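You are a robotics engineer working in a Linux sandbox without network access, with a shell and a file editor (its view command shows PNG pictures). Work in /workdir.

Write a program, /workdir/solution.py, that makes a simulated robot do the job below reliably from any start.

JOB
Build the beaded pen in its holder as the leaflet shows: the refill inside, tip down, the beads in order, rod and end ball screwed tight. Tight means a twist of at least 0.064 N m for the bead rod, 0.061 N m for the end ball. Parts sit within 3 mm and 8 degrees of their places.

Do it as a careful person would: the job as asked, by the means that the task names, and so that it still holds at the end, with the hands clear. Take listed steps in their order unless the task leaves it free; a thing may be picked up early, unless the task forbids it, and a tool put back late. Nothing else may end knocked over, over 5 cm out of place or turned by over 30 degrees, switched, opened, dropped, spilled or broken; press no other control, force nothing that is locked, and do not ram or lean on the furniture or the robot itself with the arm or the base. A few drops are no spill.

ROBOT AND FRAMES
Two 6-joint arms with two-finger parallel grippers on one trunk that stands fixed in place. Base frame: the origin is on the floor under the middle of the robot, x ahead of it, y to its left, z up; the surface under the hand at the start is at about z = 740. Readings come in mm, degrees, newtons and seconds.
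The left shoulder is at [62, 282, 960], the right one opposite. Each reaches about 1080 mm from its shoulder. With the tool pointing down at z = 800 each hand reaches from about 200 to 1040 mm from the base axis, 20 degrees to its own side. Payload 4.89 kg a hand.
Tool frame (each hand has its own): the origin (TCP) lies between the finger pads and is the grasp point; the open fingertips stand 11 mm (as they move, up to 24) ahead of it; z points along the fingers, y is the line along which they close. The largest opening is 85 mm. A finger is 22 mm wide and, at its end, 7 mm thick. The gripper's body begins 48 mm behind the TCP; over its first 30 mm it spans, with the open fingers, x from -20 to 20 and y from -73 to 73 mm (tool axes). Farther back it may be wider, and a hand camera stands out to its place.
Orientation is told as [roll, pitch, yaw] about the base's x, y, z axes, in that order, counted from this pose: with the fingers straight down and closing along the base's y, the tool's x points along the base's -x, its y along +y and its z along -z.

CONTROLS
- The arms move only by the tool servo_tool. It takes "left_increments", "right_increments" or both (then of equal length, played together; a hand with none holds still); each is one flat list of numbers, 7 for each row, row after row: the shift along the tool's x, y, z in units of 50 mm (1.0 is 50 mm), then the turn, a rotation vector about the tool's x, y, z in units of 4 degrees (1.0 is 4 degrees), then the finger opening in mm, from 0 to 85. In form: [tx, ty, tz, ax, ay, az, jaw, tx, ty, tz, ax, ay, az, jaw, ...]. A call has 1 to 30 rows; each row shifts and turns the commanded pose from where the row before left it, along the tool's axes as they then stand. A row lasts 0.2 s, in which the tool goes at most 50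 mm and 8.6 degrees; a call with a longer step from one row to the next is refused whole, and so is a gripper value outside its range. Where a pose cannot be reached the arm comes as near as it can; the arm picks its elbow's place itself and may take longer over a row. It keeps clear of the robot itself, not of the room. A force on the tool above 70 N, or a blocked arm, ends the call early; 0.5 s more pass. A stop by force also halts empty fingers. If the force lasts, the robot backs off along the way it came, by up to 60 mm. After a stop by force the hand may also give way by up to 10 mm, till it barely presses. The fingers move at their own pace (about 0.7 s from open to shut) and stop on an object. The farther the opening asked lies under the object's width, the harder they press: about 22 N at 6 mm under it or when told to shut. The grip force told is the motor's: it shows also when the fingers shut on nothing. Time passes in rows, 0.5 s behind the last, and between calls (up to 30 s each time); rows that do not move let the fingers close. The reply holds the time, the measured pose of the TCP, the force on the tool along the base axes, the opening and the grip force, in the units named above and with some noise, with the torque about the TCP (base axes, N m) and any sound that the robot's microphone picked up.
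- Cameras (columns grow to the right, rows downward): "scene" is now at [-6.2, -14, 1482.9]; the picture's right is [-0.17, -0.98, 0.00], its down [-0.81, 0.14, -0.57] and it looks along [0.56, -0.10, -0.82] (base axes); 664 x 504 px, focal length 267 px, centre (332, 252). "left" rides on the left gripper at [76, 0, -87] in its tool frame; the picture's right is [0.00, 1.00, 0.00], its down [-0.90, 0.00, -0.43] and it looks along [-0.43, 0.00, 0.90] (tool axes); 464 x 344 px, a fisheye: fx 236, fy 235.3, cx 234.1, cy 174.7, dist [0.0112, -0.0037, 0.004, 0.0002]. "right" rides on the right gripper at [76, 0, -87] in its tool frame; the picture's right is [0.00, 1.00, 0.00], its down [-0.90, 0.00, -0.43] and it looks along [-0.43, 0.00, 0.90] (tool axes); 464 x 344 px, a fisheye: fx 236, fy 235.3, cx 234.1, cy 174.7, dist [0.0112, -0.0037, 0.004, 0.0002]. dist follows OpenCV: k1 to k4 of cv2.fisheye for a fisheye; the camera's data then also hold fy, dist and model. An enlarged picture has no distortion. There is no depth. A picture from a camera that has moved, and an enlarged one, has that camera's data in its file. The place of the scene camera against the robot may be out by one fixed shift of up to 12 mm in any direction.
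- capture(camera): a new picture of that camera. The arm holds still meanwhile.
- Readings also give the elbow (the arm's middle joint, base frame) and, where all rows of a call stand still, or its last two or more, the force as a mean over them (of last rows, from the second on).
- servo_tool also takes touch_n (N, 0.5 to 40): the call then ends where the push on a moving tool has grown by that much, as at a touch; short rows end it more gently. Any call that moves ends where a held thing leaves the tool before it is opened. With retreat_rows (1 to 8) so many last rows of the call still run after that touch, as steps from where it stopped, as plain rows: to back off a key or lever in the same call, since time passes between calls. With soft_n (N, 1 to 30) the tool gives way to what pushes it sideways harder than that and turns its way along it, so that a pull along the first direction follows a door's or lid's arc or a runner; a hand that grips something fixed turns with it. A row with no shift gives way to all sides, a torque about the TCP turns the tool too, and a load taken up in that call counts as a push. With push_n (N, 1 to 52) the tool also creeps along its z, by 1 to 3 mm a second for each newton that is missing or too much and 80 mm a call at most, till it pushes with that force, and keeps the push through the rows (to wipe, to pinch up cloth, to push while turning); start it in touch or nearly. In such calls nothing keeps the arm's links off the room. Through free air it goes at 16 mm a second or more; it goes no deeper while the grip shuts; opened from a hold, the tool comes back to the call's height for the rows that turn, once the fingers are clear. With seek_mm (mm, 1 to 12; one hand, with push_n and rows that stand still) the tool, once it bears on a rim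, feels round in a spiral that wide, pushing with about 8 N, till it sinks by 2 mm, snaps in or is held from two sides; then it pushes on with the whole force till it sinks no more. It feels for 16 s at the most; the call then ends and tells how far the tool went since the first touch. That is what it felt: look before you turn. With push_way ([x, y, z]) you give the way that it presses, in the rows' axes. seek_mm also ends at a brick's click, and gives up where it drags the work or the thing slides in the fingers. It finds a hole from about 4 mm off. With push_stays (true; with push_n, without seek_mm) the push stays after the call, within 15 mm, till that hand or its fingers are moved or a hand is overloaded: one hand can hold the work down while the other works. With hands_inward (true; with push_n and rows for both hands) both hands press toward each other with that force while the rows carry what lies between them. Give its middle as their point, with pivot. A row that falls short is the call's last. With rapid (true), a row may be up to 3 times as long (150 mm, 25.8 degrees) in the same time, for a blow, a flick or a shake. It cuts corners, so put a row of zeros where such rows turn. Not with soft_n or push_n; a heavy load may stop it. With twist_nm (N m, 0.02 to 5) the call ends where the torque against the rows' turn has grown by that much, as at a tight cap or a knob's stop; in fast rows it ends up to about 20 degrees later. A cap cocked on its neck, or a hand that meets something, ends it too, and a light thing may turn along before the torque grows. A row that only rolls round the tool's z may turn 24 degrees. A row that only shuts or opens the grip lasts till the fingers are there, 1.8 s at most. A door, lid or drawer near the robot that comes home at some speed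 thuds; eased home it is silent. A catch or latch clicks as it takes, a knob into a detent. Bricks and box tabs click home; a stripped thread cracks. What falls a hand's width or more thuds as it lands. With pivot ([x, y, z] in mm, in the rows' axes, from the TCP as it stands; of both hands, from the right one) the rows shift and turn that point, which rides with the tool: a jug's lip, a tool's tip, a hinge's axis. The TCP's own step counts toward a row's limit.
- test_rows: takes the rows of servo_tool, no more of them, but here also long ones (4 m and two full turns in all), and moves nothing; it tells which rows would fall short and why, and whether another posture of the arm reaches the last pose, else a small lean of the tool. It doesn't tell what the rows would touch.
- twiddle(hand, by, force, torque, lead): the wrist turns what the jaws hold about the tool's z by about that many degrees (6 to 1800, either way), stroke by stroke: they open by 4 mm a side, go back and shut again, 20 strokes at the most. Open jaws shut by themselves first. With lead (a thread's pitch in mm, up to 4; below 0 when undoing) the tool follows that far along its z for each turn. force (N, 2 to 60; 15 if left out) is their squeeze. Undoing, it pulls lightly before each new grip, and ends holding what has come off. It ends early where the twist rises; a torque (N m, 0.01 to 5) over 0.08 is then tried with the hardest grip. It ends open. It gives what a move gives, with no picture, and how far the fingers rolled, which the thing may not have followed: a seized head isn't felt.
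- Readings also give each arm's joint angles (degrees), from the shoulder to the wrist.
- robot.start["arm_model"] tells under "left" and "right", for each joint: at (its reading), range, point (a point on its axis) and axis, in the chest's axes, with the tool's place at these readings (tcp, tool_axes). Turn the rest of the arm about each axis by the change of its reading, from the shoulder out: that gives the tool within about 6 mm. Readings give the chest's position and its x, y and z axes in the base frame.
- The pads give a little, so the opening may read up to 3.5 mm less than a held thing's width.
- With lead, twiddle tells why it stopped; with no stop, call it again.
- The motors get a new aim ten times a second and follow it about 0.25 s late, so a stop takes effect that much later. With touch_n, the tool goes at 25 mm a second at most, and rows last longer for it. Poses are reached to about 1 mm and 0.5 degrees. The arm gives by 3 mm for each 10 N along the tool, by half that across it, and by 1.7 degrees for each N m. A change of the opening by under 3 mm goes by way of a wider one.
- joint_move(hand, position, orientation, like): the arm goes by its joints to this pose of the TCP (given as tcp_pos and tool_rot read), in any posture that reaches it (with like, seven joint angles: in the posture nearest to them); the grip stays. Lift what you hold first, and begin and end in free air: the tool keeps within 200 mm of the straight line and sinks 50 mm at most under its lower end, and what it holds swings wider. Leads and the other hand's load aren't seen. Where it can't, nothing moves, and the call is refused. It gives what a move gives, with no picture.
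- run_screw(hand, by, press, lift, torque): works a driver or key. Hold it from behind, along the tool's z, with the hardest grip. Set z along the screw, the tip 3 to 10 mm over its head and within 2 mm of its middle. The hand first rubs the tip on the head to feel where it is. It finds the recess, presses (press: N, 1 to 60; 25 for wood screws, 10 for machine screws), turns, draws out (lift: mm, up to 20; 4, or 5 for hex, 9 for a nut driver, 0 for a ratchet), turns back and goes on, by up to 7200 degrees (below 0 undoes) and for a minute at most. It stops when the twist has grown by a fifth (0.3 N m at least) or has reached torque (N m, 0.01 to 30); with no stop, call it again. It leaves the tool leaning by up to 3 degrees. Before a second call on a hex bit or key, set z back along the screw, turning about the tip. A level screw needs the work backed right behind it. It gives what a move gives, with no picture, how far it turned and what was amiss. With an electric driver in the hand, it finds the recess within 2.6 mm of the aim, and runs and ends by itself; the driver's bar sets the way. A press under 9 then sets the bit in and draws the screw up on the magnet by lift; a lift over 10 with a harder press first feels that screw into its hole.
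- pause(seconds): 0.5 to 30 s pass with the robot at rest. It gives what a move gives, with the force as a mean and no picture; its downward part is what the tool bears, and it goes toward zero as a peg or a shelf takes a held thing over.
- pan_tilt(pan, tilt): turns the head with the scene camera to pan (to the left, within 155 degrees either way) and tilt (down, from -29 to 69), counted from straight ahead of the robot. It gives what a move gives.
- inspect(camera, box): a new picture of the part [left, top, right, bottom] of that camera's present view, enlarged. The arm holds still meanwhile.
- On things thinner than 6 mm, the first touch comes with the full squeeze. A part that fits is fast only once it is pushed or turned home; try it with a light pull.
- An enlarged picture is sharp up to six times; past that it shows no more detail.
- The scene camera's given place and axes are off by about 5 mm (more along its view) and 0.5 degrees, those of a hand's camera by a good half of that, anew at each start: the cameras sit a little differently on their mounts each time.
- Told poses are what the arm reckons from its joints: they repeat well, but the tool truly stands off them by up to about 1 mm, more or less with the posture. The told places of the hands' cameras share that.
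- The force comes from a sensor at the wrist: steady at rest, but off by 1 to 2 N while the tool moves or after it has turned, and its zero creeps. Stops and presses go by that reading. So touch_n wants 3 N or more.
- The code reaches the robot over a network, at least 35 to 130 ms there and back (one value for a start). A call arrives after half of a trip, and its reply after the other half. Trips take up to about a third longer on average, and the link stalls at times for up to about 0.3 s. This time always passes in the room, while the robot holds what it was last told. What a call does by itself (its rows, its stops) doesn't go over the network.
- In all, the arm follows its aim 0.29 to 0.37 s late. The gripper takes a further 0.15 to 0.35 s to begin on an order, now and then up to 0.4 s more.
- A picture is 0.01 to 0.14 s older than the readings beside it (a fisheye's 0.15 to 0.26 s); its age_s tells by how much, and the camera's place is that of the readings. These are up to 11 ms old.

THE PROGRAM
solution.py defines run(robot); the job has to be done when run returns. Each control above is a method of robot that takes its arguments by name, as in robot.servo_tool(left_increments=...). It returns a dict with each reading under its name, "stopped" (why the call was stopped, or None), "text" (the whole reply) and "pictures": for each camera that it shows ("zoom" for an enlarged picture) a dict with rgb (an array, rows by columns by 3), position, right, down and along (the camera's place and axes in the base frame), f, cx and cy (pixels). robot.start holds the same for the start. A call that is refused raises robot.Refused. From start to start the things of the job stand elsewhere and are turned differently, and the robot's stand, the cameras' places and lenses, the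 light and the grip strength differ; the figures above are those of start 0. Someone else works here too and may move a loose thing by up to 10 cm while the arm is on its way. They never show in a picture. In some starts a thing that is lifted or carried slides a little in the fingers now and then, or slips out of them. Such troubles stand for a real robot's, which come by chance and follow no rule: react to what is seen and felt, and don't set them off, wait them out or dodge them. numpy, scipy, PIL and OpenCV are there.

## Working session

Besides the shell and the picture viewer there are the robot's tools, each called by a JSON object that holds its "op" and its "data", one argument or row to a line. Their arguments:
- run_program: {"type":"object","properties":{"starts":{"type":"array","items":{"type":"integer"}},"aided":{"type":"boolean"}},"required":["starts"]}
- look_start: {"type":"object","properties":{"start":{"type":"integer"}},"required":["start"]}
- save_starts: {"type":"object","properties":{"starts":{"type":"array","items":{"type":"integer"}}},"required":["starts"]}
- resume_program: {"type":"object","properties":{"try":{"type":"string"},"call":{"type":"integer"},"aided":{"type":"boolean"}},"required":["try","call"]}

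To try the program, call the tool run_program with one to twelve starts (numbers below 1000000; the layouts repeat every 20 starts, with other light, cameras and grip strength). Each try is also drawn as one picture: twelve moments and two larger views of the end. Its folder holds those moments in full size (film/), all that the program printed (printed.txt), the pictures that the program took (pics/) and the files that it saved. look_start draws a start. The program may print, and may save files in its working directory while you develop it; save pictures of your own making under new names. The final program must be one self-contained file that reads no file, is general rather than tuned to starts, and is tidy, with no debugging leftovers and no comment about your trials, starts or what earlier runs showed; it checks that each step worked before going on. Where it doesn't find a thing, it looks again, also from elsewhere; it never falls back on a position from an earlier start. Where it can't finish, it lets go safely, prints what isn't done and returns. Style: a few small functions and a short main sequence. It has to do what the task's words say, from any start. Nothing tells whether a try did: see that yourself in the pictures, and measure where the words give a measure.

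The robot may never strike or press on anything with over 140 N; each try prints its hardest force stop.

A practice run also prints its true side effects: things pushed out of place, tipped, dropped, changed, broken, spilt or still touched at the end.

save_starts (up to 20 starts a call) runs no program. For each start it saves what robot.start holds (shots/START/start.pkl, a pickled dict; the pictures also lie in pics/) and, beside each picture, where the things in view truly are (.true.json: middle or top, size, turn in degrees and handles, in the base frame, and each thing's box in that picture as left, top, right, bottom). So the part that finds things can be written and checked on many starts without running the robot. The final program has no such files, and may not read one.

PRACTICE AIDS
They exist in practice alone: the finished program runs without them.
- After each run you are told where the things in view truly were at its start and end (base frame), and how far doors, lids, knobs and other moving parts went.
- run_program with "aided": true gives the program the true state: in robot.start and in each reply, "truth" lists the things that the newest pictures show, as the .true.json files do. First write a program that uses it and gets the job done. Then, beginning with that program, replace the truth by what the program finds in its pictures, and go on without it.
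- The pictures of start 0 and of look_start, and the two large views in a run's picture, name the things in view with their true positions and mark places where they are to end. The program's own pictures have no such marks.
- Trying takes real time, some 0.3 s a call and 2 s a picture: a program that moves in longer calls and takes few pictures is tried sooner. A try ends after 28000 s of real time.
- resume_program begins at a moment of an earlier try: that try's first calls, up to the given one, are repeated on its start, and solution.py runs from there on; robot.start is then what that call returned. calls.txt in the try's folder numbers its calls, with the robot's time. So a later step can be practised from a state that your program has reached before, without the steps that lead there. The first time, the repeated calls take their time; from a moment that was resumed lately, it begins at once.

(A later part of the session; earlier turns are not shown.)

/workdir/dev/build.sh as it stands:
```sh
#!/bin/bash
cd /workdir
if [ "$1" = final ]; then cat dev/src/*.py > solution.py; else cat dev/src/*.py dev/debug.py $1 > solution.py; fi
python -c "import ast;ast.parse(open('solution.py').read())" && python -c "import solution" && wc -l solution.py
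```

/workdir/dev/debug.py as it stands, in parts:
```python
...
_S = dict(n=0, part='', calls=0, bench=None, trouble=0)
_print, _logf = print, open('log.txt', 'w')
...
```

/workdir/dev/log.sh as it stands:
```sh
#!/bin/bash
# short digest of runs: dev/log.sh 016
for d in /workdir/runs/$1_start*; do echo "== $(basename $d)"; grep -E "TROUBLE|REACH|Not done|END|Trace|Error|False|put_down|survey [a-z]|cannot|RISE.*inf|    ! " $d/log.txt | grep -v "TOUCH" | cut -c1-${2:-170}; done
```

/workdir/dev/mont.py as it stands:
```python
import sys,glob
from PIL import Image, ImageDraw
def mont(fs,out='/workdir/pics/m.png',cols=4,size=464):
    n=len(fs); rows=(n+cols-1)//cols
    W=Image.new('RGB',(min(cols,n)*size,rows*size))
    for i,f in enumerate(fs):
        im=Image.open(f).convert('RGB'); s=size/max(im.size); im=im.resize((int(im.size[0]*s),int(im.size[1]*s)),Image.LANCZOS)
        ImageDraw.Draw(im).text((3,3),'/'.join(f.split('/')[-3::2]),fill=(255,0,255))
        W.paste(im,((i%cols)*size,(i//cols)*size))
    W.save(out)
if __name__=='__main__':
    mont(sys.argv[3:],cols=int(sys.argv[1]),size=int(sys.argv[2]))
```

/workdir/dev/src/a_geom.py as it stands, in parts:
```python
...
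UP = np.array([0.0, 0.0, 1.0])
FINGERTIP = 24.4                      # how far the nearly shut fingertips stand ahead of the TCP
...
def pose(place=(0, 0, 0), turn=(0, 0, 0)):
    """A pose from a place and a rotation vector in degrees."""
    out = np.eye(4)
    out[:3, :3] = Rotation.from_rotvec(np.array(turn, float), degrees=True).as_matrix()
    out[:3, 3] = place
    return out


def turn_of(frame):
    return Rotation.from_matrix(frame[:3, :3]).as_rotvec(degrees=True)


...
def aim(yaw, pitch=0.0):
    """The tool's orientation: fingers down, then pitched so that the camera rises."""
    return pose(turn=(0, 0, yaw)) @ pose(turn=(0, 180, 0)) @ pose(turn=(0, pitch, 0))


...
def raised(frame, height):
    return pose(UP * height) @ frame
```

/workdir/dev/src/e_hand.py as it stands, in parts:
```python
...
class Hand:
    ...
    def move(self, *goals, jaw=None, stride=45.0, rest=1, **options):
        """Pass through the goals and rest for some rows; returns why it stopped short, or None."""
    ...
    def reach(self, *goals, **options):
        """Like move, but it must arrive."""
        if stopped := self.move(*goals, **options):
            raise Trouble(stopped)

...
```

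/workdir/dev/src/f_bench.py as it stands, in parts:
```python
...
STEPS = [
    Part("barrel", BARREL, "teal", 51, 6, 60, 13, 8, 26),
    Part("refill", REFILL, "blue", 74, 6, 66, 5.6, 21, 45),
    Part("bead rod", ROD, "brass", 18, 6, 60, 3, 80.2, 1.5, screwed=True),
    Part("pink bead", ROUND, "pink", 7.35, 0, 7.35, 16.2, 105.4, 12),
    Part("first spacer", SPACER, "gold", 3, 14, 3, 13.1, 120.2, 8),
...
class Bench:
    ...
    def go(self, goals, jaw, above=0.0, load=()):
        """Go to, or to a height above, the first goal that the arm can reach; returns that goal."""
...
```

```bash
cd /workdir && grep -l "ft_torque" dev/*.py; cat $(grep -l "ft_torque" dev/*.py | head -1) | head -40; grep -h -i "torque\|twist" runs/018_start*/printed.txt runs/018_start*/log.txt 2>/dev/null | head -30 | cut -c1-200; timeout 550 python -m dev.t25 | cut -c1-150 | grep -c .
```

```text
dev/lib0.py
import numpy as np, cv2, pickle, time
from scipy.spatial.transform import Rotation as Rot
DOWN=np.diag([-1.,1.,-1.])
CAM_T=np.array([76.,0,-87])
def rot_of(rpy): return Rot.from_euler('xyz',rpy,degrees=True).as_matrix()@DOWN
def down(yaw): return rot_of([0,0,yaw])
def project(pic,P):
    d=np.asarray(P,float)-pic['position']
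    x,y,z=d@pic['right'],d@pic['down'],d@pic['along']
    if 'dist' in pic:
        r=np.hypot(x,y)+1e-9; th=np.arctan2(r,z); k=pic['dist']
        td=th*(1+k[0]*th**2+k[1]*th**4+k[2]*th**6+k[3]*th**8)
        return np.stack([pic['cx']+pic['f']*td*x/r,pic['cy']+pic['fy']*td*y/r],-1)
    return np.stack([pic['cx']+pic['f']*x/z,pic['cy']+pic['f']*y/z],-1)
class Arm:
    def __init__(s,robot,side):
        s.r=robot; s.side=side; s.last=robot.start; s.jaw=85.
        s.sync()
        s.pic0=robot.start['pictures'].get(side) if 'pictures' in robot.start else None
        if s.pic0 is None: s.pic0=robot.capture(camera=side)['pictures'][side]
        s.camp=s.R.T@(s.pic0['position']-s.p); s.camR=s.R.T@np.array([s.pic0[k] for k in('right','down','along')]).T
    def sync(s):
        s.p=np.array(s.last[s.side+'_tcp_pos'],float); s.R=rot_of(s.last[s.side+'_tool_rot'])
    def meas(s): return np.array(s.last[s.side+'_tcp_pos'],float), rot_of(s.last[s.side+'_tool_rot'])
    def rows(s,p,R,jaw,step=45,astep=8):
        rv=Rot.from_matrix(s.R.T@R).as_rotvec()
        n=int(max(1,np.ceil(np.linalg.norm(p-s.p)/step),np.ceil(np.degrees(np.linalg.norm(rv))/astep)))
        out=[]
        for i in range(n):
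            Ri=s.R@Rot.from_rotvec(rv*i/n).as_matrix()
            out.append(list(Ri.T@(p-s.p)/n/50)+list(np.degrees(rv)/n/4)+[jaw])
        return out
    def move(s,p=None,R=None,jaw=None,step=45,astep=8,wait=0,**kw):
        p=s.p if p is None else np.array(p,float); R=s.R if R is None else R
        if jaw is not None: s.jaw=float(jaw)
        rows=s.rows(p,R,s.jaw,step,astep)+[[0]*6+[s.jaw]]*wait
        for i in range(0,len(rows),30):
            s.last=s.r.servo_tool(**{s.side+'_increments':[float(v) for r in rows[i:i+30] for v in r]},**kw)
            if s.last['stopped']: s.sync(); return s.last
        s.p,s.R=p,R
54
```

```bash
cd /workdir && cat > dev/torque.py <<'E'

# ==== DEV: breakaway torque of the ball after a full run
_run3 = run
def run(robot):
    _run3(robot)
    bench = _S['bench']; hand, part = bench.hand, STEPS[-1]
    if len(bench.built) < 9: return
    level = part.seat + 3 + FINGERTIP
    grip = bench.pen @ pose(UP * level) @ inv(pose(turn=turn_of(bench.holder))) @ aim(bench.facing)
    bench.go([grip], 22, above=40); hand.reach(grip, touch_n=5, rest=3)
    tq = lambda: np.mean([robot.pause(seconds=1.0)['right_ft_torque'][2] for _ in range(3)])
    base = tq(); hand.move(jaw=0, rest=5); out = [tq() - base]
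    for n in range(10):
        hand.move(pose(hand.goal[:3, 3], UP * 1.5) @ pose(-hand.goal[:3, 3]) @ hand.goal, rest=3); out.append(tq() - base)
    hand.move(jaw=22, rest=5); out.append(tq() - base)
    for n in range(1): hand.move(raised(hand.goal, 80))
    _print('ball torque', np.round(out, 3).tolist())
E
dev/build.sh dev/torque.py
```

```text
1301 solution.py
```

{"op": "run_program", "data": {
  "starts": [23,35,47,51,55,57,58,59,62,70]
}}

```text
start 23: the program ran to its end; ended at 938 s after 480 calls; force stops 0; side effects: none; picture: runs/029_start23/film.png
truly, at the start (base frame, mm): pen barrel middle [413.0, 25.0, 785.0], turned -41.0 degrees; ink refill middle [449.0, -4.0, 785.0], turned -41.0 degrees; pink bead middle [800.0, -131.0, 747.0], turned -124.0 degrees; gold spacer middle [610.0, -29.0, 757.0], turned -62.0 degrees; dotted bead middle [832.0, -100.0, 748.0], turned 105.0 degrees; gold spacer middle [698.0, -89.0, 757.0], turned -62.0 degrees; yellow bead middle [561.0, 123.0, 747.0], turned -140.0 degrees; bead rod middle [483.0, -35.0, 790.0], turned -41.0 degrees; end ball middle [632.0, -70.0, 760.0], turned -62.0 degrees; purple bead middle [653.0, -112.0, 761.0], turned -62.0 degrees; beaded pen leaflet middle [748.0, 241.0, 873.0], turned -32.0 degrees; green tape middle [823.0, -301.0, 749.0], turned -155.0 degrees; pen parts rack middle [447.0, -4.0, 758.0], turned -41.0 degrees; green bead middle [654.0, -6.0, 761.0], turned -62.0 degrees; eraser middle [876.0, -248.0, 748.0], turned -37.0 degrees; bead board middle [676.0, -47.0, 749.0], turned -62.0 degrees
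truly, at the end (base frame, mm): pen barrel middle [600.0, 77.0, 787.0], turned -40.0 degrees; ink refill middle [600.0, 77.0, 800.0], turned -45.0 degrees; pink bead middle [600.0, 77.0, 853.0], turned -118.0 degrees; gold spacer middle [600.0, 77.0, 863.0], turned -64.0 degrees; dotted bead middle [600.0, 77.0, 874.0], turned 112.0 degrees; gold spacer middle [600.0, 77.0, 885.0], turned -47.0 degrees; yellow bead middle [600.0, 77.0, 895.0], turned -37.0 degrees; bead rod middle [600.0, 77.0, 864.0], turned -93.0 degrees; end ball middle [600.0, 77.0, 908.0], turned -58.0 degrees; green bead middle [654.0, -5.0, 761.0], turned -63.0 degrees; beaded pen leaflet middle [748.0, 241.0, 873.0], turned -32.0 degrees; bead board middle [676.0, -47.0, 749.0], turned -63.0 degrees; pen parts rack middle [447.0, -4.0, 758.0], turned -41.0 degrees; purple bead middle [653.0, -112.0, 761.0], turned -63.0 degrees
truly, parts that move: club box left front ear turns from 90 (shut) to 0 (open) degrees: -0 at the start, -0 to -0 on the way, -0 at the end; club box left side turns from 90 (shut) to 0 (open) degrees: 0 at the start, 0 to 0 on the way, 0 at the end; club box left back ear turns from 90 (shut) to 0 (open) degrees: 0 at the start, 0 to 0 on the way, 0 at the end
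END built 9 troubles 2 calls 425 time 846.5 real 1187 cpu 103
ball torque [0.003, 0.003, 0.01, 0.013, 0.017, 0.0, -0.007, -0.003, -0.013, -0.013, -0.007, 0.01]

start 35: the program ran to its end; ended at 742 s after 391 calls; force stops 0; side effects: none; picture: runs/029_start35/film.png
truly, at the start (base frame, mm): pen barrel middle [421.0, 217.0, 785.0], turned -32.0 degrees; ink refill middle [461.0, 194.0, 785.0], turned -32.0 degrees; pink bead middle [674.0, -12.0, 747.0], turned -105.0 degrees; gold spacer middle [620.0, -131.0, 757.0], turned -31.0 degrees; dotted bead middle [496.0, -117.0, 748.0], turned -97.0 degrees; gold spacer middle [726.0, -136.0, 757.0], turned -31.0 degrees; yellow bead middle [810.0, -39.0, 748.0], turned -49.0 degrees; bead rod middle [499.0, 168.0, 790.0], turned -32.0 degrees; end ball middle [660.0, -155.0, 760.0], turned -31.0 degrees; beaded pen leaflet middle [687.0, 225.0, 873.0], turned -49.0 degrees; purple bead middle [701.0, -179.0, 761.0], turned -31.0 degrees; pen parts rack middle [459.0, 193.0, 758.0], turned -32.0 degrees; green bead middle [645.0, -88.0, 761.0], turned -31.0 degrees; bead board middle [686.0, -112.0, 749.0], turned -31.0 degrees; green tape middle [788.0, -337.0, 749.0], turned -155.0 degrees; eraser middle [841.0, -284.0, 748.0], turned -37.0 degrees
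truly, at the end (base frame, mm): pen barrel middle [565.0, 42.0, 787.0], turned -40.0 degrees; pink bead middle [565.0, 41.0, 853.0], turned -116.0 degrees; gold spacer middle [564.0, 41.0, 863.0], turned -25.0 degrees; dotted bead middle [565.0, 41.0, 874.0], turned -87.0 degrees; gold spacer middle [565.0, 41.0, 885.0], turned -29.0 degrees; yellow bead middle [565.0, 41.0, 895.0], turned -148.0 degrees; bead rod middle [565.0, 42.0, 864.0], turned 18.0 degrees; end ball middle [565.0, 42.0, 908.0], turned -19.0 degrees; beaded pen leaflet middle [687.0, 225.0, 873.0], turned -49.0 degrees; green bead middle [645.0, -88.0, 761.0], turned -31.0 degrees; pen parts rack middle [459.0, 193.0, 758.0], turned -32.0 degrees; bead board middle [686.0, -112.0, 749.0], turned -31.0 degrees; purple bead middle [701.0, -179.0, 761.0], turned -31.0 degrees
truly, parts that move: club box left front ear turns from 90 (shut) to 0 (open) degrees: -0 at the start, -0 to -0 on the way, -0 at the end; club box left side turns from 90 (shut) to 0 (open) degrees: 0 at the start, 0 to 0 on the way, 0 at the end; club box left back ear turns from 90 (shut) to 0 (open) degrees: 0 at the start, 0 to 0 on the way, 0 at the end
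END built 9 troubles 1 calls 336 time 652.6 real 965 cpu 45
ball torque [0.0, -0.007, -0.017, -0.007, -0.01, -0.01, -0.017, -0.047, -0.043, -0.037, -0.043, -0.023]

start 47: the program ran to its end; ended at 702 s after 384 calls; force stops 0; side effects: none; picture: runs/029_start47/film.png
truly, at the start (base frame, mm): pen barrel middle [638.0, 203.0, 785.0], turned -68.0 degrees; ink refill middle [656.0, 161.0, 785.0], turned -68.0 degrees; pink bead middle [784.0, -89.0, 755.0], turned -100.0 degrees; dotted bead middle [779.0, 47.0, 748.0], turned 171.0 degrees; yellow bead middle [795.0, -245.0, 747.0], turned 162.0 degrees; bead rod middle [673.0, 117.0, 790.0], turned -68.0 degrees; purple bead middle [760.0, -226.0, 761.0], turned -62.0 degrees; pen parts rack middle [655.0, 161.0, 758.0], turned -68.0 degrees; green bead middle [761.0, -120.0, 761.0], turned -62.0 degrees; bead board middle [783.0, -161.0, 749.0], turned -62.0 degrees; beaded pen leaflet middle [872.0, 262.0, 873.0], turned -33.0 degrees
truly, at the end (base frame, mm): pen barrel middle [706.0, 42.0, 787.0], turned -100.0 degrees; ink refill middle [706.0, 41.0, 800.0], turned -75.0 degrees; pink bead middle [706.0, 42.0, 853.0], turned -178.0 degrees; gold spacer middle [707.0, 42.0, 863.0], turned -60.0 degrees; dotted bead middle [706.0, 42.0, 874.0], turned 170.0 degrees; gold spacer middle [706.0, 42.0, 885.0], turned -58.0 degrees; yellow bead middle [706.0, 41.0, 895.0], turned 108.0 degrees; bead rod middle [706.0, 42.0, 864.0], turned -22.0 degrees; end ball middle [706.0, 42.0, 908.0], turned -64.0 degrees; pen parts rack middle [656.0, 160.0, 758.0], turned -68.0 degrees; green bead middle [761.0, -120.0, 761.0], turned -62.0 degrees; beaded pen leaflet middle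 [872.0, 262.0, 873.0], turned -33.0 degrees; bead board middle [783.0, -161.0, 749.0], turned -62.0 degrees; purple bead middle [760.0, -226.0, 761.0], turned -62.0 degrees
truly, parts that move: club box left front ear turns from 90 (shut) to 0 (open) degrees: -0 at the start, -0 to -0 on the way, -0 at the end; club box left side turns from 90 (shut) to 0 (open) degrees: 0 at the start, 0 to 0 on the way, 0 at the end; club box left back ear turns from 90 (shut) to 0 (open) degrees: 0 at the start, 0 to 0 on the way, 0 at the end; club box inner wall turns from 90 (shut) to 0 (open) degrees: -0 at the start, -0 to -0 on the way, -0 at the end; club box wall top turns from 90 (shut) to 0 (open) degrees: -0 at the start, -0 to -0 on the way, -0 at the end
END built 9 troubles 0 calls 329 time 614.8 real 932 cpu 47
ball torque [0.007, 0.003, 0.01, -0.003, -0.01, -0.01, -0.027, -0.023, -0.03, -0.01, -0.023, -0.01]

start 51: the program ran to its end; ended at 734 s after 381 calls; force stops 0; side effects: none; picture: runs/029_start51/film.png
truly, at the start (base frame, mm): pen barrel middle [393.0, 169.0, 785.0], turned -75.0 degrees; ink refill middle [406.0, 125.0, 785.0], turned -75.0 degrees; pink bead middle [332.0, -149.0, 747.0], turned -124.0 degrees; gold spacer middle [433.0, 5.0, 757.0], turned -86.0 degrees; dotted bead middle [544.0, 98.0, 748.0], turned -165.0 degrees; gold spacer middle [489.0, -86.0, 757.0], turned -86.0 degrees; yellow bead middle [329.0, -25.0, 747.0], turned 30.0 degrees; bead rod middle [417.0, 80.0, 790.0], turned -75.0 degrees; end ball middle [436.0, -42.0, 760.0], turned -86.0 degrees; notepad middle [519.0, -345.0, 748.0], turned -94.0 degrees; purple bead middle [439.0, -89.0, 761.0], turned -86.0 degrees; blue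 ribbon spool middle [809.0, -235.0, 754.0], turned 90.0 degrees; beaded pen leaflet middle [757.0, 137.0, 873.0], turned -91.0 degrees; bead board middle [486.0, -39.0, 749.0], turned -86.0 degrees; eraser middle [444.0, -345.0, 748.0], turned -82.0 degrees; green bead middle [483.0, 8.0, 761.0], turned -86.0 degrees
truly, at the end (base frame, mm): pen barrel middle [479.0, 80.0, 787.0], turned -85.0 degrees; ink refill middle [479.0, 80.0, 800.0], turned -72.0 degrees; pink bead middle [479.0, 80.0, 853.0], turned -129.0 degrees; gold spacer middle [479.0, 80.0, 863.0], turned -82.0 degrees; dotted bead middle [478.0, 80.0, 874.0], turned -130.0 degrees; gold spacer middle [478.0, 80.0, 885.0], turned -70.0 degrees; yellow bead middle [478.0, 80.0, 895.0], turned 37.0 degrees; bead rod middle [479.0, 80.0, 864.0], turned -27.0 degrees; end ball middle [479.0, 80.0, 908.0], turned -71.0 degrees; green bead middle [483.0, 8.0, 761.0], turned -86.0 degrees; pen parts rack middle [405.0, 125.0, 758.0], turned -75.0 degrees; bead board middle [486.0, -39.0, 749.0], turned -86.0 degrees; purple bead middle [439.0, -89.0, 761.0], turned -86.0 degrees; beaded pen leaflet middle [757.0, 137.0, 873.0], turned -91.0 degrees
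truly, parts that move: club box left lid wing turns from 90 (shut) to 0 (open) degrees: 0 at the start, 0 to 0 on the way, 0 at the end; club box left front ear turns from 90 (shut) to 0 (open) degrees: -0 at the start, -0 to -0 on the way, -0 at the end; club box left side turns from 90 (shut) to 0 (open) degrees: 0 at the start, 0 to 0 on the way, 0 at the end
END built 9 troubles 1 calls 326 time 645.9 real 941 cpu 41
ball torque [0.0, 0.0, 0.0, -0.01, -0.013, -0.033, -0.027, -0.043, -0.037, -0.04, -0.05, -0.03]

start 55: the program ran to its end; ended at 715 s after 366 calls; force stops 0; side effects: none; picture: runs/029_start55/film.png
truly, at the start (base frame, mm): pen barrel middle [421.0, 217.0, 785.0], turned -32.0 degrees; ink refill middle [461.0, 194.0, 785.0], turned -32.0 degrees; pink bead middle [674.0, -12.0, 747.0], turned -105.0 degrees; gold spacer middle [620.0, -131.0, 757.0], turned -31.0 degrees; dotted bead middle [496.0, -117.0, 748.0], turned -97.0 degrees; gold spacer middle [726.0, -136.0, 757.0], turned -31.0 degrees; yellow bead middle [810.0, -39.0, 748.0], turned -49.0 degrees; bead rod middle [499.0, 168.0, 790.0], turned -32.0 degrees; end ball middle [660.0, -155.0, 760.0], turned -31.0 degrees; beaded pen leaflet middle [687.0, 225.0, 873.0], turned -49.0 degrees; green bead middle [645.0, -88.0, 761.0], turned -31.0 degrees; purple bead middle [701.0, -179.0, 761.0], turned -31.0 degrees; bead board middle [686.0, -112.0, 749.0], turned -31.0 degrees; pen parts rack middle [459.0, 193.0, 758.0], turned -32.0 degrees
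truly, at the end (base frame, mm): pen barrel middle [565.0, 42.0, 787.0], turned -40.0 degrees; ink refill middle [565.0, 42.0, 800.0], turned -28.0 degrees; pink bead middle [565.0, 42.0, 853.0], turned -116.0 degrees; gold spacer middle [565.0, 42.0, 863.0], turned -26.0 degrees; dotted bead middle [564.0, 42.0, 874.0], turned -86.0 degrees; gold spacer middle [564.0, 42.0, 885.0], turned -27.0 degrees; yellow bead middle [564.0, 42.0, 895.0], turned -147.0 degrees; bead rod middle [565.0, 42.0, 864.0], turned 10.0 degrees; end ball middle [565.0, 42.0, 908.0], turned -20.0 degrees; beaded pen leaflet middle [687.0, 225.0, 873.0], turned -49.0 degrees; green bead middle [645.0, -88.0, 761.0], turned -31.0 degrees; pen parts rack middle [459.0, 193.0, 758.0], turned -32.0 degrees; bead board middle [686.0, -112.0, 749.0], turned -31.0 degrees; purple bead middle [701.0, -179.0, 761.0], turned -31.0 degrees
truly, parts that move: club box left front ear turns from 90 (shut) to 0 (open) degrees: -0 at the start, -0 to -0 on the way, -0 at the end; club box left side turns from 90 (shut) to 0 (open) degrees: 0 at the start, 0 to 0 on the way, 0 at the end; club box left back ear turns from 90 (shut) to 0 (open) degrees: 0 at the start, 0 to 0 on the way, 0 at the end
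END built 9 troubles 0 calls 311 time 625.1 real 924 cpu 42
ball torque [0.003, -0.003, -0.007, -0.01, 0.01, 0.0, -0.01, -0.02, -0.007, -0.017, -0.013, 0.0]

start 57: the program ran to its end; ended at 1285 s after 695 calls; force stops 0; side effects: none; picture: runs/029_start57/film.png
truly, at the start (base frame, mm): pen barrel middle [334.0, 141.0, 785.0], turned -36.0 degrees; ink refill middle [372.0, 115.0, 785.0], turned -36.0 degrees; pink bead middle [855.0, -36.0, 748.0], turned 121.0 degrees; gold spacer middle [628.0, -8.0, 757.0], turned -75.0 degrees; dotted bead middle [560.0, 139.0, 756.0], turned 130.0 degrees; gold spacer middle [701.0, -86.0, 757.0], turned -75.0 degrees; yellow bead middle [499.0, 24.0, 747.0], turned 79.0 degrees; bead rod middle [409.0, 86.0, 790.0], turned -36.0 degrees; end ball middle [641.0, -53.0, 760.0], turned -75.0 degrees; beaded pen leaflet middle [703.0, 268.0, 873.0], turned -47.0 degrees; purple bead middle [653.0, -99.0, 761.0], turned -75.0 degrees; green tape middle [788.0, -266.0, 749.0], turned -155.0 degrees; eraser middle [841.0, -213.0, 748.0], turned -37.0 degrees; bead board middle [689.0, -40.0, 749.0], turned -75.0 degrees; green bead middle [677.0, 5.0, 761.0], turned -75.0 degrees; club box left front ear middle [846.0, -336.0, 741.0], turned to -0.0 degrees (shut 90.0, open 0.0)
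truly, at the end (base frame, mm): pen barrel middle [565.0, 112.0, 787.0], turned -40.0 degrees; ink refill middle [565.0, 112.0, 800.0], turned -23.0 degrees; pink bead middle [565.0, 113.0, 853.0], turned -170.0 degrees; gold spacer middle [565.0, 113.0, 863.0], turned -56.0 degrees; dotted bead middle [565.0, 113.0, 874.0], turned -114.0 degrees; gold spacer middle [565.0, 113.0, 885.0], turned -61.0 degrees; yellow bead middle [565.0, 113.0, 895.0], turned 98.0 degrees; bead rod middle [565.0, 112.0, 864.0], turned 54.0 degrees; end ball middle [565.0, 112.0, 908.0], turned -72.0 degrees; beaded pen leaflet middle [703.0, 268.0, 873.0], turned -47.0 degrees; green bead middle [677.0, 5.0, 761.0], turned -75.0 degrees; pen parts rack middle [371.0, 114.0, 758.0], turned -36.0 degrees; bead board middle [689.0, -40.0, 749.0], turned -75.0 degrees; purple bead middle [653.0, -99.0, 761.0], turned -75.0 degrees
truly, parts that move: club box left front ear turns from 90 (shut) to 0 (open) degrees: -0 at the start, -0 to -0 on the way, -0 at the end; club box left side turns from 90 (shut) to 0 (open) degrees: 0 at the start, 0 to 0 on the way, 0 at the end; club box left back ear turns from 90 (shut) to 0 (open) degrees: 0 at the start, 0 to 0 on the way, 0 at the end; club box left lid wing turns from 90 (shut) to 0 (open) degrees: 0 at the start, 0 to 0 on the way, 0 at the end
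END built 9 troubles 5 calls 640 time 1193.4 real 1698 cpu 198
ball torque [0.0, -0.007, -0.01, -0.007, -0.003, -0.007, -0.027, -0.033, -0.033, -0.033, -0.03, -0.017]

start 58: the program ran to its end; ended at 688 s after 355 calls; force stops 0; side effects: none; picture: runs/029_start58/film.png
truly, at the start (base frame, mm): pen barrel middle [461.0, 113.0, 785.0], turned -59.0 degrees; ink refill middle [486.0, 75.0, 785.0], turned -59.0 degrees; pink bead middle [670.0, -18.0, 747.0], turned 9.0 degrees; gold spacer middle [619.0, -179.0, 757.0], turned -62.0 degrees; dotted bead middle [482.0, -132.0, 748.0], turned 78.0 degrees; gold spacer middle [707.0, -238.0, 757.0], turned -62.0 degrees; yellow bead middle [496.0, -58.0, 747.0], turned 23.0 degrees; bead rod middle [509.0, 35.0, 790.0], turned -59.0 degrees; end ball middle [641.0, -220.0, 760.0], turned -62.0 degrees; beaded pen leaflet middle [724.0, 204.0, 873.0], turned -34.0 degrees; purple bead middle [663.0, -262.0, 761.0], turned -62.0 degrees; green bead middle [663.0, -155.0, 761.0], turned -62.0 degrees; bead board middle [685.0, -197.0, 749.0], turned -62.0 degrees; green tape middle [788.0, -407.0, 749.0], turned -155.0 degrees; eraser middle [841.0, -354.0, 748.0], turned -37.0 degrees; pen parts rack middle [485.0, 75.0, 758.0], turned -59.0 degrees
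truly, at the end (base frame, mm): pen barrel middle [565.0, -29.0, 787.0], turned -41.0 degrees; ink refill middle [565.0, -28.0, 800.0], turned -46.0 degrees; pink bead middle [565.0, -28.0, 853.0], turned 12.0 degrees; gold spacer middle [565.0, -28.0, 863.0], turned -59.0 degrees; dotted bead middle [565.0, -28.0, 874.0], turned 72.0 degrees; gold spacer middle [565.0, -29.0, 885.0], turned -77.0 degrees; yellow bead middle [565.0, -28.0, 895.0], turned 29.0 degrees; bead rod middle [565.0, -29.0, 864.0], turned -16.0 degrees; end ball middle [565.0, -29.0, 908.0], turned -66.0 degrees; pen parts rack middle [485.0, 75.0, 758.0], turned -59.0 degrees; green bead middle [663.0, -155.0, 761.0], turned -62.0 degrees; beaded pen leaflet middle [724.0, 204.0, 873.0], turned -34.0 degrees; bead board middle [685.0, -197.0, 749.0], turned -62.0 degrees; purple bead middle [663.0, -262.0, 761.0], turned -62.0 degrees
truly, parts that move: club box left front ear turns from 90 (shut) to 0 (open) degrees: -0 at the start, -0 to -0 on the way, -0 at the end; club box left side turns from 90 (shut) to 0 (open) degrees: 0 at the start, 0 to 0 on the way, 0 at the end
END built 9 troubles 0 calls 300 time 595.9 real 870 cpu 39
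ball torque [-0.003, 0.01, 0.0, 0.0, -0.01, -0.013, -0.023, -0.04, -0.03, -0.03, -0.033, -0.01]

start 59: the program ran to its end; ended at 718 s after 355 calls; force stops 0; side effects: none; picture: runs/029_start59/film.png
truly, at the start (base frame, mm): pen barrel middle [475.0, 124.0, 785.0], turned -76.0 degrees; ink refill middle [487.0, 80.0, 785.0], turned -76.0 degrees; pink bead middle [896.0, -70.0, 747.0], turned 7.0 degrees; gold spacer middle [668.0, -115.0, 757.0], turned -45.0 degrees; dotted bead middle [804.0, -47.0, 748.0], turned 120.0 degrees; gold spacer middle [770.0, -146.0, 757.0], turned -45.0 degrees; yellow bead middle [552.0, -60.0, 747.0], turned 27.0 degrees; bead rod middle [498.0, 35.0, 790.0], turned -76.0 degrees; end ball middle [702.0, -148.0, 760.0], turned -45.0 degrees; beaded pen leaflet middle [808.0, 284.0, 873.0], turned -62.0 degrees; purple bead middle [735.0, -181.0, 761.0], turned -45.0 degrees; green tape middle [858.0, -337.0, 749.0], turned -155.0 degrees; eraser middle [911.0, -284.0, 748.0], turned -37.0 degrees; bead board middle [737.0, -113.0, 749.0], turned -45.0 degrees; club box left front ear middle [917.0, -407.0, 741.0], turned to -0.0 degrees (shut 90.0, open 0.0); green bead middle [703.0, -80.0, 761.0], turned -45.0 degrees
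truly, at the end (base frame, mm): pen barrel middle [636.0, 42.0, 787.0], turned -40.0 degrees; ink refill middle [636.0, 42.0, 800.0], turned -70.0 degrees; pink bead middle [636.0, 42.0, 853.0], turned 35.0 degrees; gold spacer middle [636.0, 42.0, 863.0], turned -37.0 degrees; dotted bead middle [636.0, 42.0, 874.0], turned 122.0 degrees; gold spacer middle [636.0, 42.0, 885.0], turned -36.0 degrees; yellow bead middle [636.0, 42.0, 895.0], turned 43.0 degrees; bead rod middle [636.0, 42.0, 864.0], turned -29.0 degrees; end ball middle [636.0, 42.0, 908.0], turned -33.0 degrees; green bead middle [703.0, -80.0, 761.0], turned -45.0 degrees; pen parts rack middle [487.0, 80.0, 758.0], turned -76.0 degrees; bead board middle [737.0, -113.0, 749.0], turned -45.0 degrees; beaded pen leaflet middle [808.0, 284.0, 873.0], turned -62.0 degrees; purple bead middle [735.0, -181.0, 761.0], turned -45.0 degrees
truly, parts that move: club box left front ear turns from 90 (shut) to 0 (open) degrees: -0 at the start, -0 to -0 on the way, -0 at the end; club box left side turns from 90 (shut) to 0 (open) degrees: 0 at the start, 0 to 0 on the way, 0 at the end; club box left back ear turns from 90 (shut) to 0 (open) degrees: 0 at the start, 0 to 0 on the way, 0 at the end
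END built 9 troubles 0 calls 300 time 625.1 real 902 cpu 49
ball torque [-0.003, 0.007, 0.003, 0.007, 0.003, -0.003, -0.007, -0.023, -0.017, -0.003, 0.003, 0.007]

start 62: the program ran to its end; ended at 682 s after 363 calls; force stops 0; side effects: none; picture: runs/029_start62/film.png
truly, at the start (base frame, mm): pen barrel middle [488.0, 197.0, 785.0], turned -67.0 degrees; ink refill middle [507.0, 156.0, 785.0], turned -67.0 degrees; pink bead middle [545.0, 284.0, 747.0], turned -141.0 degrees; dotted bead middle [563.0, 68.0, 748.0], turned 114.0 degrees; yellow bead middle [813.0, -66.0, 747.0], turned -176.0 degrees; bead rod middle [524.0, 113.0, 790.0], turned -67.0 degrees; beaded pen leaflet middle [731.0, 332.0, 873.0], turned -51.0 degrees; green bead middle [696.0, -1.0, 761.0], turned -10.0 degrees; purple bead middle [780.0, -67.0, 761.0], turned -10.0 degrees; pen parts rack middle [506.0, 156.0, 758.0], turned -67.0 degrees; green tape middle [823.0, -231.0, 749.0], turned -155.0 degrees; bead board middle [742.0, -9.0, 749.0], turned -10.0 degrees; eraser middle [876.0, -177.0, 748.0], turned -37.0 degrees; club box left front ear middle [881.0, -301.0, 741.0], turned to -0.0 degrees (shut 90.0, open 0.0)
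truly, at the end (base frame, mm): pen barrel middle [600.0, 148.0, 788.0], turned -43.0 degrees; ink refill middle [601.0, 147.0, 800.0], turned -64.0 degrees; pink bead middle [601.0, 147.0, 853.0], turned -141.0 degrees; gold spacer middle [601.0, 147.0, 885.0], turned -3.0 degrees; dotted bead middle [601.0, 147.0, 874.0], turned 119.0 degrees; gold spacer middle [601.0, 147.0, 863.0], turned -2.0 degrees; yellow bead middle [601.0, 146.0, 895.0], turned -123.0 degrees; bead rod middle [601.0, 147.0, 864.0], turned -22.0 degrees; end ball middle [602.0, 146.0, 908.0], turned -5.0 degrees; pen parts rack middle [506.0, 156.0, 758.0], turned -67.0 degrees; beaded pen leaflet middle [731.0, 332.0, 873.0], turned -51.0 degrees; green bead middle [696.0, -1.0, 761.0], turned -10.0 degrees; bead board middle [742.0, -9.0, 749.0], turned -10.0 degrees; purple bead middle [780.0, -67.0, 761.0], turned -10.0 degrees
truly, parts that move: club box left front ear turns from 90 (shut) to 0 (open) degrees: -0 at the start, -0 to -0 on the way, -0 at the end; club box left side turns from 90 (shut) to 0 (open) degrees: 0 at the start, 0 to 0 on the way, 0 at the end; club box left back ear turns from 90 (shut) to 0 (open) degrees: 0 at the start, 0 to 0 on the way, 0 at the end; club box left lid wing turns from 90 (shut) to 0 (open) degrees: 0 at the start, 0 to 0 on the way, 0 at the end
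END built 9 troubles 0 calls 308 time 594.1 real 896 cpu 41
ball torque [0.01, 0.003, -0.007, -0.02, -0.03, -0.033, -0.02, -0.027, -0.017, -0.013, -0.013, 0.007]

start 70: the program ran to its end; ended at 694 s after 372 calls; force stops 0; side effects: none; picture: runs/029_start70/film.png
truly, at the start (base frame, mm): pen barrel middle [389.0, 89.0, 785.0], turned -22.0 degrees; ink refill middle [432.0, 73.0, 785.0], turned -22.0 degrees; pink bead middle [737.0, 36.0, 748.0], turned 79.0 degrees; gold spacer middle [579.0, -28.0, 757.0], turned -45.0 degrees; dotted bead middle [722.0, -155.0, 748.0], turned 118.0 degrees; gold spacer middle [681.0, -59.0, 757.0], turned -45.0 degrees; yellow bead middle [503.0, 75.0, 748.0], turned -55.0 degrees; bead rod middle [474.0, 54.0, 790.0], turned -22.0 degrees; end ball middle [612.0, -62.0, 760.0], turned -45.0 degrees; purple bead middle [645.0, -95.0, 761.0], turned -45.0 degrees; beaded pen leaflet middle [736.0, 227.0, 873.0], turned -37.0 degrees; green bead middle [614.0, 7.0, 761.0], turned -45.0 degrees; bead board middle [647.0, -26.0, 749.0], turned -45.0 degrees; pen parts rack middle [431.0, 72.0, 758.0], turned -22.0 degrees; green tape middle [788.0, -266.0, 749.0], turned -155.0 degrees; eraser middle [841.0, -213.0, 748.0], turned -37.0 degrees
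truly, at the end (base frame, mm): pen barrel middle [565.0, 112.0, 787.0], turned -40.0 degrees; ink refill middle [565.0, 113.0, 800.0], turned -16.0 degrees; pink bead middle [566.0, 112.0, 853.0], turned 70.0 degrees; gold spacer middle [565.0, 112.0, 863.0], turned -36.0 degrees; dotted bead middle [565.0, 112.0, 874.0], turned 129.0 degrees; gold spacer middle [565.0, 112.0, 885.0], turned -36.0 degrees; yellow bead middle [565.0, 112.0, 895.0], turned -145.0 degrees; bead rod middle [565.0, 112.0, 864.0], turned 24.0 degrees; end ball middle [565.0, 112.0, 908.0], turned -39.0 degrees; beaded pen leaflet middle [736.0, 227.0, 873.0], turned -37.0 degrees; green bead middle [614.0, 7.0, 761.0], turned -45.0 degrees; pen parts rack middle [430.0, 72.0, 758.0], turned -22.0 degrees; bead board middle [647.0, -26.0, 749.0], turned -45.0 degrees; purple bead middle [645.0, -95.0, 761.0], turned -45.0 degrees
truly, parts that move: club box left front ear turns from 90 (shut) to 0 (open) degrees: -0 at the start, -0 to -0 on the way, -0 at the end; club box left side turns from 90 (shut) to 0 (open) degrees: 0 at the start, 0 to 0 on the way, 0 at the end
END built 9 troubles 0 calls 317 time 606.4 real 899 cpu 43
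ball torque [0.0, 0.013, 0.007, 0.01, 0.023, 0.03, 0.0, -0.003, 0.003, 0.0, 0.0, 0.017]
```

```bash
cd /workdir; cp -r dev/src dev/src_029; dev/log.sh 029 | grep -v -E "cannot|twist at|rolled" 
```

```text
== 029_start23
    ! 105 stopped in row 9 (right hand): the held thing left the tool; the commanded pose is now the measured one [] [601.08  78.28 938.97] F [-0.4, -0.3, 1.4] w 0.0
    REACH stopped in row 9 (right hand): the held thing left the tool; the commanded pose is now the measured one goal [600.23  76.82 932.27] yaw 98 tool [601.08  78.28 9
  TROUBLE in insert bead rod [105]: stopped in row 9 (right hand): the held thing left the tool; the commanded pose is now the measured one
    RISE bead rod inf lean 0.3 
[113] survey bead rod
  TROUBLE in pick dotted bead [290]: the fingers missed it
    RISE dotted bead inf lean 0.2 
[299] survey dotted bead
END built 9 troubles 2 calls 425 time 846.5 real 1187 cpu 103
== 029_start35
    ! 78 stopped in row 1 (right hand): the held thing left the tool; the commanded pose is now the measured one [] [461.93 193.44 873.6 ] F [0.2, 0.1, 0.1] w 0.0
    REACH stopped in row 1 (right hand): the held thing left the tool; the commanded pose is now the measured one goal [461.81 193.84 923.51] yaw 34 tool [461.93 193.44 8
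  TROUBLE in insert refill [78]: stopped in row 1 (right hand): the held thing left the tool; the commanded pose is now the measured one
    RISE refill inf lean 0.2 
[86] survey refill
END built 9 troubles 1 calls 336 time 652.6 real 965 cpu 45
== 029_start47
END built 9 troubles 0 calls 329 time 614.8 real 932 cpu 47
== 029_start51
  TROUBLE in calibrate  [9]: that is not the holder
    tight False
END built 9 troubles 1 calls 326 time 645.9 real 941 cpu 41
== 029_start55
END built 9 troubles 0 calls 311 time 625.1 real 924 cpu 42
== 029_start57
    REACH the arm fell short goal [568.65 123.75 916.21] yaw 82 tool [569.94 124.83 925.97] yaw 82 [42.6, 55.9, 0.0, 37.4, 69.8, 108.8, -35.5]
  TROUBLE in insert bead rod [107]: the arm fell short
[107] put_down bead rod
    REACH the arm fell short goal [569.94 124.83 940.76] yaw 82 tool [569.24 123.33 930.57] yaw 82 [42.5, 55.7, 0.0, 36.9, 68.9, 108.6, -35.6]
  TROUBLE in put_down bead rod [109]: the arm fell short
    RISE bead rod inf lean 0.6 
[117] survey bead rod
[168] put_down bead rod
    RISE bead rod inf lean 0.6 
[181] survey bead rod
  TROUBLE in find bead rod [281]: it is not to be seen
    RISE bead rod inf lean 0.6 
[289] survey bead rod
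    REACH the arm fell short goal [549.57 125.42 900.08] yaw 142 tool [546.65 129.53 910.4 ] yaw 141 [56.6, 52.8, 0.0, 70.1, 89.2, 169.4, -56.2]
  TROUBLE in insert bead rod [348]: the arm fell short
[348] put_down bead rod
    RISE bead rod inf lean 1.9 
[361] survey bead rod
    tint pink bead False 0.50 [0.29 1.05] [0.29 1.02]
    tint pink bead False 0.50 [0.29 1.06] [0.29 1.02]
  TROUBLE in find pink bead [441]: it is not to be seen
    RISE pink bead inf lean 0.2 
[449] survey pink bead
END built 9 troubles 5 calls 640 time 1193.4 real 1698 cpu 198
== 029_start58
END built 9 troubles 0 calls 300 time 595.9 real 870 cpu 39
== 029_start59
END built 9 troubles 0 calls 300 time 625.1 real 902 cpu 49
== 029_start62
END built 9 troubles 0 calls 308 time 594.1 real 896 cpu 41
== 029_start70
END built 9 troubles 0 calls 317 time 606.4 real 899 cpu 43
```

```bash
cd /workdir && grep -v cannot runs/029_start57/log.txt | sed -n '/add bead rod/,/\[181\]/p' | cut -c1-250; echo; grep -v cannot runs/029_start51/log.txt | grep -B14 -A14 "tight False" | cut -c1-300; grep -v cannot runs/029_start23/log.txt | grep -B8 -A1 "missed it" | cut -c1-250
```

```text
[90] add bead rod
[90] find bead rod
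    fit49 fit_standing m=0.62 at [408.68  87.53 762.61] tilt 0.7 d [-0.03  1.84 -0.07] [0.5 0.6 0. ]
    tint bead rod True 0.06 [ 0.15 -0.64] [ 0.17 -0.78]
[96] pick bead rod
    fit50 pick m=0.79 at [410.2   87.02 804.61] tilt 0.7 d [ 1.1  -0.15  0.  ] [-0.  0. -0.]
    tool [409.81  86.73 866.53] yaw 40 tilt 0 w 2.8 held [ 0.04 -0.   17.22] [-0.  0. -1.] foot [-157.51   15.94   51.72]
[102] insert bead rod
    fit51 measure_held m=0.28 at [564.43 112.76 913.46] tilt 2.5 d [0.87 0.52 0.64] [-2.7 -0.  -0. ]
    fit52 measure_held m=0.44 at [564.61 112.12 912.8 ] tilt 29.9 d [1.47 0.26 1.3 ] [ -0.7 -29.9  -0.5]
    fit53 measure_held m=0.42 at [564.66 112.38 912.48] tilt 29.9 d [1.21 0.25 1.63] [ -0.6 -29.9  -0.8]
    fit54 measure_held m=0.38 at [564.62 112.21 912.72] tilt 29.9 d [1.39 0.27 1.38] [ -0.5 -29.9  -0.7]
    fit55 measure_mouth m=0.56 at [566.32 113.29 825.1 ] tilt 0.5 d [0.89 0.37 0.02] [ 0.  0. -0.]
    REACH the arm fell short goal [568.65 123.75 916.21] yaw 82 tool [569.94 124.83 925.97] yaw 82 [42.6, 55.9, 0.0, 37.4, 69.8, 108.8, -35.5]
  TROUBLE in insert bead rod [107]: the arm fell short
[107] put_down bead rod
    REACH the arm fell short goal [569.94 124.83 940.76] yaw 82 tool [569.24 123.33 930.57] yaw 82 [42.5, 55.7, 0.0, 36.9, 68.9, 108.6, -35.6]
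  TROUBLE in put_down bead rod [109]: the arm fell short
[111] on_pen bead rod
    fit56 on_pen m=0.14 at [565.84 111.44 880.09] tilt 1.3 d [-1.02 -1.89  0.21] [ 1.2  0.1 -0. ]
    RISE bead rod inf lean 0.6 
[117] find bead rod
[117] survey bead rod
    survey 57 wood [ 0.17 -0.37  5.  ]
    fit68 fit_fallen m=0.46 at [430.32 103.48 746.16] tilt 88.6 d [ 0.78 -0.46  4.55] [-0.8 -2.6 -0.7]
    fit69 fit_fallen m=0.48 at [430.07 102.91 745.55] tilt 89.8 d [ 0.22 -1.08  4.82] [ 0.4 -3.7  0.5]
    fit70 fit_fallen m=0.48 at [430.35 103.47 746.19] tilt 88.6 d [ 0.81 -0.47  4.52] [-0.8 -2.6 -0.1]
    fit74 fit_fallen m=0.48 at [430.07 102.91 745.55] tilt 89.8 d [0. 0. 0.] [ 0.  0. -0.]
    tint bead rod True 0.09 [ 0.12 -0.55] [ 0.14 -0.83] [ 0.12 -0.57] [ 0.12 -0.71]
[161] pick bead rod
    fit76 pick m=0.67 at [413.96 100.33 745.71] tilt 89.8 d [-0.06 -0.7   0.  ] [ 0.  0. -0.]
    tool [457.89 105.48 811.17] yaw 7 tilt 0 w 13.6 held [44.27 -0.   20.14] [ 1. -0. -0.] foot [-90.78  18.76  51.29]
[168] put_down bead rod
[174] on_pen bead rod
    fit77 on_pen m=0.15 at [567.24 113.27 877.67] tilt 0.2 d [ 0.38 -0.07 -2.21] [-0.1 -0.4 -0. ]
    RISE bead rod inf lean 0.6 
[181] find bead rod

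    tool [436.05 -42.12 799.9 ] yaw 0 tilt 0 w 12.7 held [ 0.14 -0.   17.  ] [ 0.01 -0.   -1.  ] foot [-99.49 -83.29  38.45]
[285] insert end ball
    fit95 measure_held m=0.94 at [479.91  80.5  928.86] tilt 0.4 d [-1.34 -0.01  1.14] [ 0.  -0.1  0. ]
    fit96 measure_mouth m=0.61 at [479.25  80.14 907.11] tilt 0.1 d [-0.12  0.22  0.01] [-0.  0. -0.]
    ! 291 TOUCH [] [479.02  80.05 925.4 ] F [-0.3, -0.1, 1.2] w 12.7
    tool [479.02  80.05 925.4 ] yaw 39 tilt 0 w 12.7 held [-1.23  0.14 18.04] [ 0.01 -0.   -1.  ] foot [  0.92   0.25 162.75]
[291] catch_thread end ball
[294] on_pen end ball
    fit97 on_pen m=0.77 at [479.1   79.97 908.1 ] tilt 0.1 d [-0.15 -0.17  0.6 ] [ 0. -0.  0.]
    tint end ball True 0.01 [-0.15  0.3 ] [-0.13  0.28]
    RISE end ball 1.6 lean 0.2 
[300] tighten end ball
    ! 304 None ['fingers rolled: 1070.0', 'strokes: 7'] [479.23  79.66 927.13] F [-4.6, 6.7, -2.4] w 19.5
    ! 305 it turns too hard, or the strokes slip, at about 0.09 N m ['fingers rolled: 232.0', 'strokes: 4'] [479.23  79.76 926.73] F [-2.5, 3.0, -0.9] w 19.5
    tight False
[307] on_pen end ball
    fit98 on_pen m=0.95 at [479.28  80.08 906.25] tilt 0.2 d [ 0.18  0.11 -1.25] [-0. -0.  0.]
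    tint end ball True 0.02 [-0.15  0.29] [-0.14  0.27]
    RISE end ball -0.25 lean 0.1 
[313] tighten end ball
    ! 317 the twist at the wrist rose to the torque asked for ['fingers rolled: 44.0', 'strokes: 2'] [479.73  80.19 927.5 ] F [0.7, -0.1, 0.6] w 20.1
    tight True
[319] on_pen end ball
    fit99 on_pen m=0.88 at [479.06  80.53 905.61] tilt 0.1 d [-0.22  0.45 -1.89] [-0.1  0.1 -0. ]
    tint end ball True 0.01 [-0.15  0.29] [-0.13  0.27]
    RISE end ball -0.89 lean 0.3 
END built 9 troubles 1 calls 326 time 645.9 real 941 cpu 41
    fit107 measure_mouth m=0.66 at [601.03  76.84 907.3 ] tilt 0.4 d [-0.47 -0.16  0.08] [-0. -0. -0.]
    RISE first spacer -0.07 lean 0.2 
[279] add dotted bead
[279] find dotted bead
    fit109 fit_bead m=0.72 at [ 831.67 -100.45  747.38] tilt 0.2 d [-1.1   1.37 -2.94] [ 0.2  0.1 -0. ]
    tint dotted bead True 0.01 [-0.12  0.3 ] [-0.17  0.35]
[285] pick dotted bead
    fit110 pick m=0.90 at [ 831.63 -100.67  747.45] tilt 0.2 d [-0.05 -0.22  0.  ] [-0. -0.  0.]
  TROUBLE in pick dotted bead [290]: the fingers missed it
[292] on_pen dotted bead
```

```bash
cd /workdir && python dev/mont.py 4 400 runs/029_start57/fit051a* runs/029_start57/fit052a* runs/029_start57/fit050a* runs/029_start57/fit049a* runs/029_start57/fit068a* runs/029_start57/fit068b* runs/029_start23/fit110a* runs/029_start58/fit0[45]*a_measure_held* 2>&1 | tail -1; sed -n 284,292p runs/029_start23/calls.txt; for d in runs/029* runs/026* runs/022*; do awk '/insert bead rod/{f=1;next} f&&/measure_held/{print $3; f=0}' $d/log.txt | tr '\n' ' '; done; echo; for d in runs/029* runs/026* runs/022*; do awk '/insert refill/{f=1;next} f&&/measure_held/{print $3; f=0}' $d/log.txt | tr '\n' ' '; done; grep -A12 "missed it" runs/029_start23/log.txt | tail -8 | cut -c1-200
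```

```text
284 535.9 s servo_tool
285 536.0 s inspect
286 537.0 s test_rows
287 541.6 s servo_tool
288 541.7 s inspect
289 544.3 s servo_tool
290 546.5 s servo_tool
291 548.3 s servo_tool
292 549.7 s servo_tool
m=0.64 m=0.60 m=0.66 m=0.65 m=0.65 m=0.28 m=0.54 m=0.53 m=0.61 m=0.69 m=0.61 m=0.65 m=0.65 m=0.65 m=0.48 m=0.63 m=0.61 m=0.54 m=0.68 m=0.68 m=0.58 m=0.66 m=0.53 m=0.60 m=0.59 m=0.62 
m=0.66 m=0.67 m=0.58 m=0.75 m=0.70 m=0.62 m=0.70 m=0.74 m=0.74 m=0.69 m=0.66 m=0.70 m=0.67 m=0.62 m=0.65 m=0.69 m=0.63 m=0.71 m=0.69 m=0.72 m=0.64 m=0.62 m=0.69 [299] survey dotted bead
    survey 112 wood [ 0.17 -0.35  5.28]
    fit114 fit_bead m=0.92 at [844.23  -9.75 746.96] tilt 0.3 d [-4.33  1.84 -3.36] [ 0.1 -0.3 -0. ]
    tint dotted bead True 0.02 [-0.11  0.24] [-0.14  0.3 ]
[312] pick dotted bead
    fit115 pick m=0.93 at [843.94  -9.89 747.46] tilt 0.3 d [-0.28 -0.14  0.  ] [ 0. -0.  0.]
    tool [843.39  -9.56 790.17] yaw 61 tilt 0 w 18.4 held [ 0.18  0.   17.91] [ 0.  0. -1.] foot [ 213.46 -144.49   25.66]
[318] insert dotted bead
```

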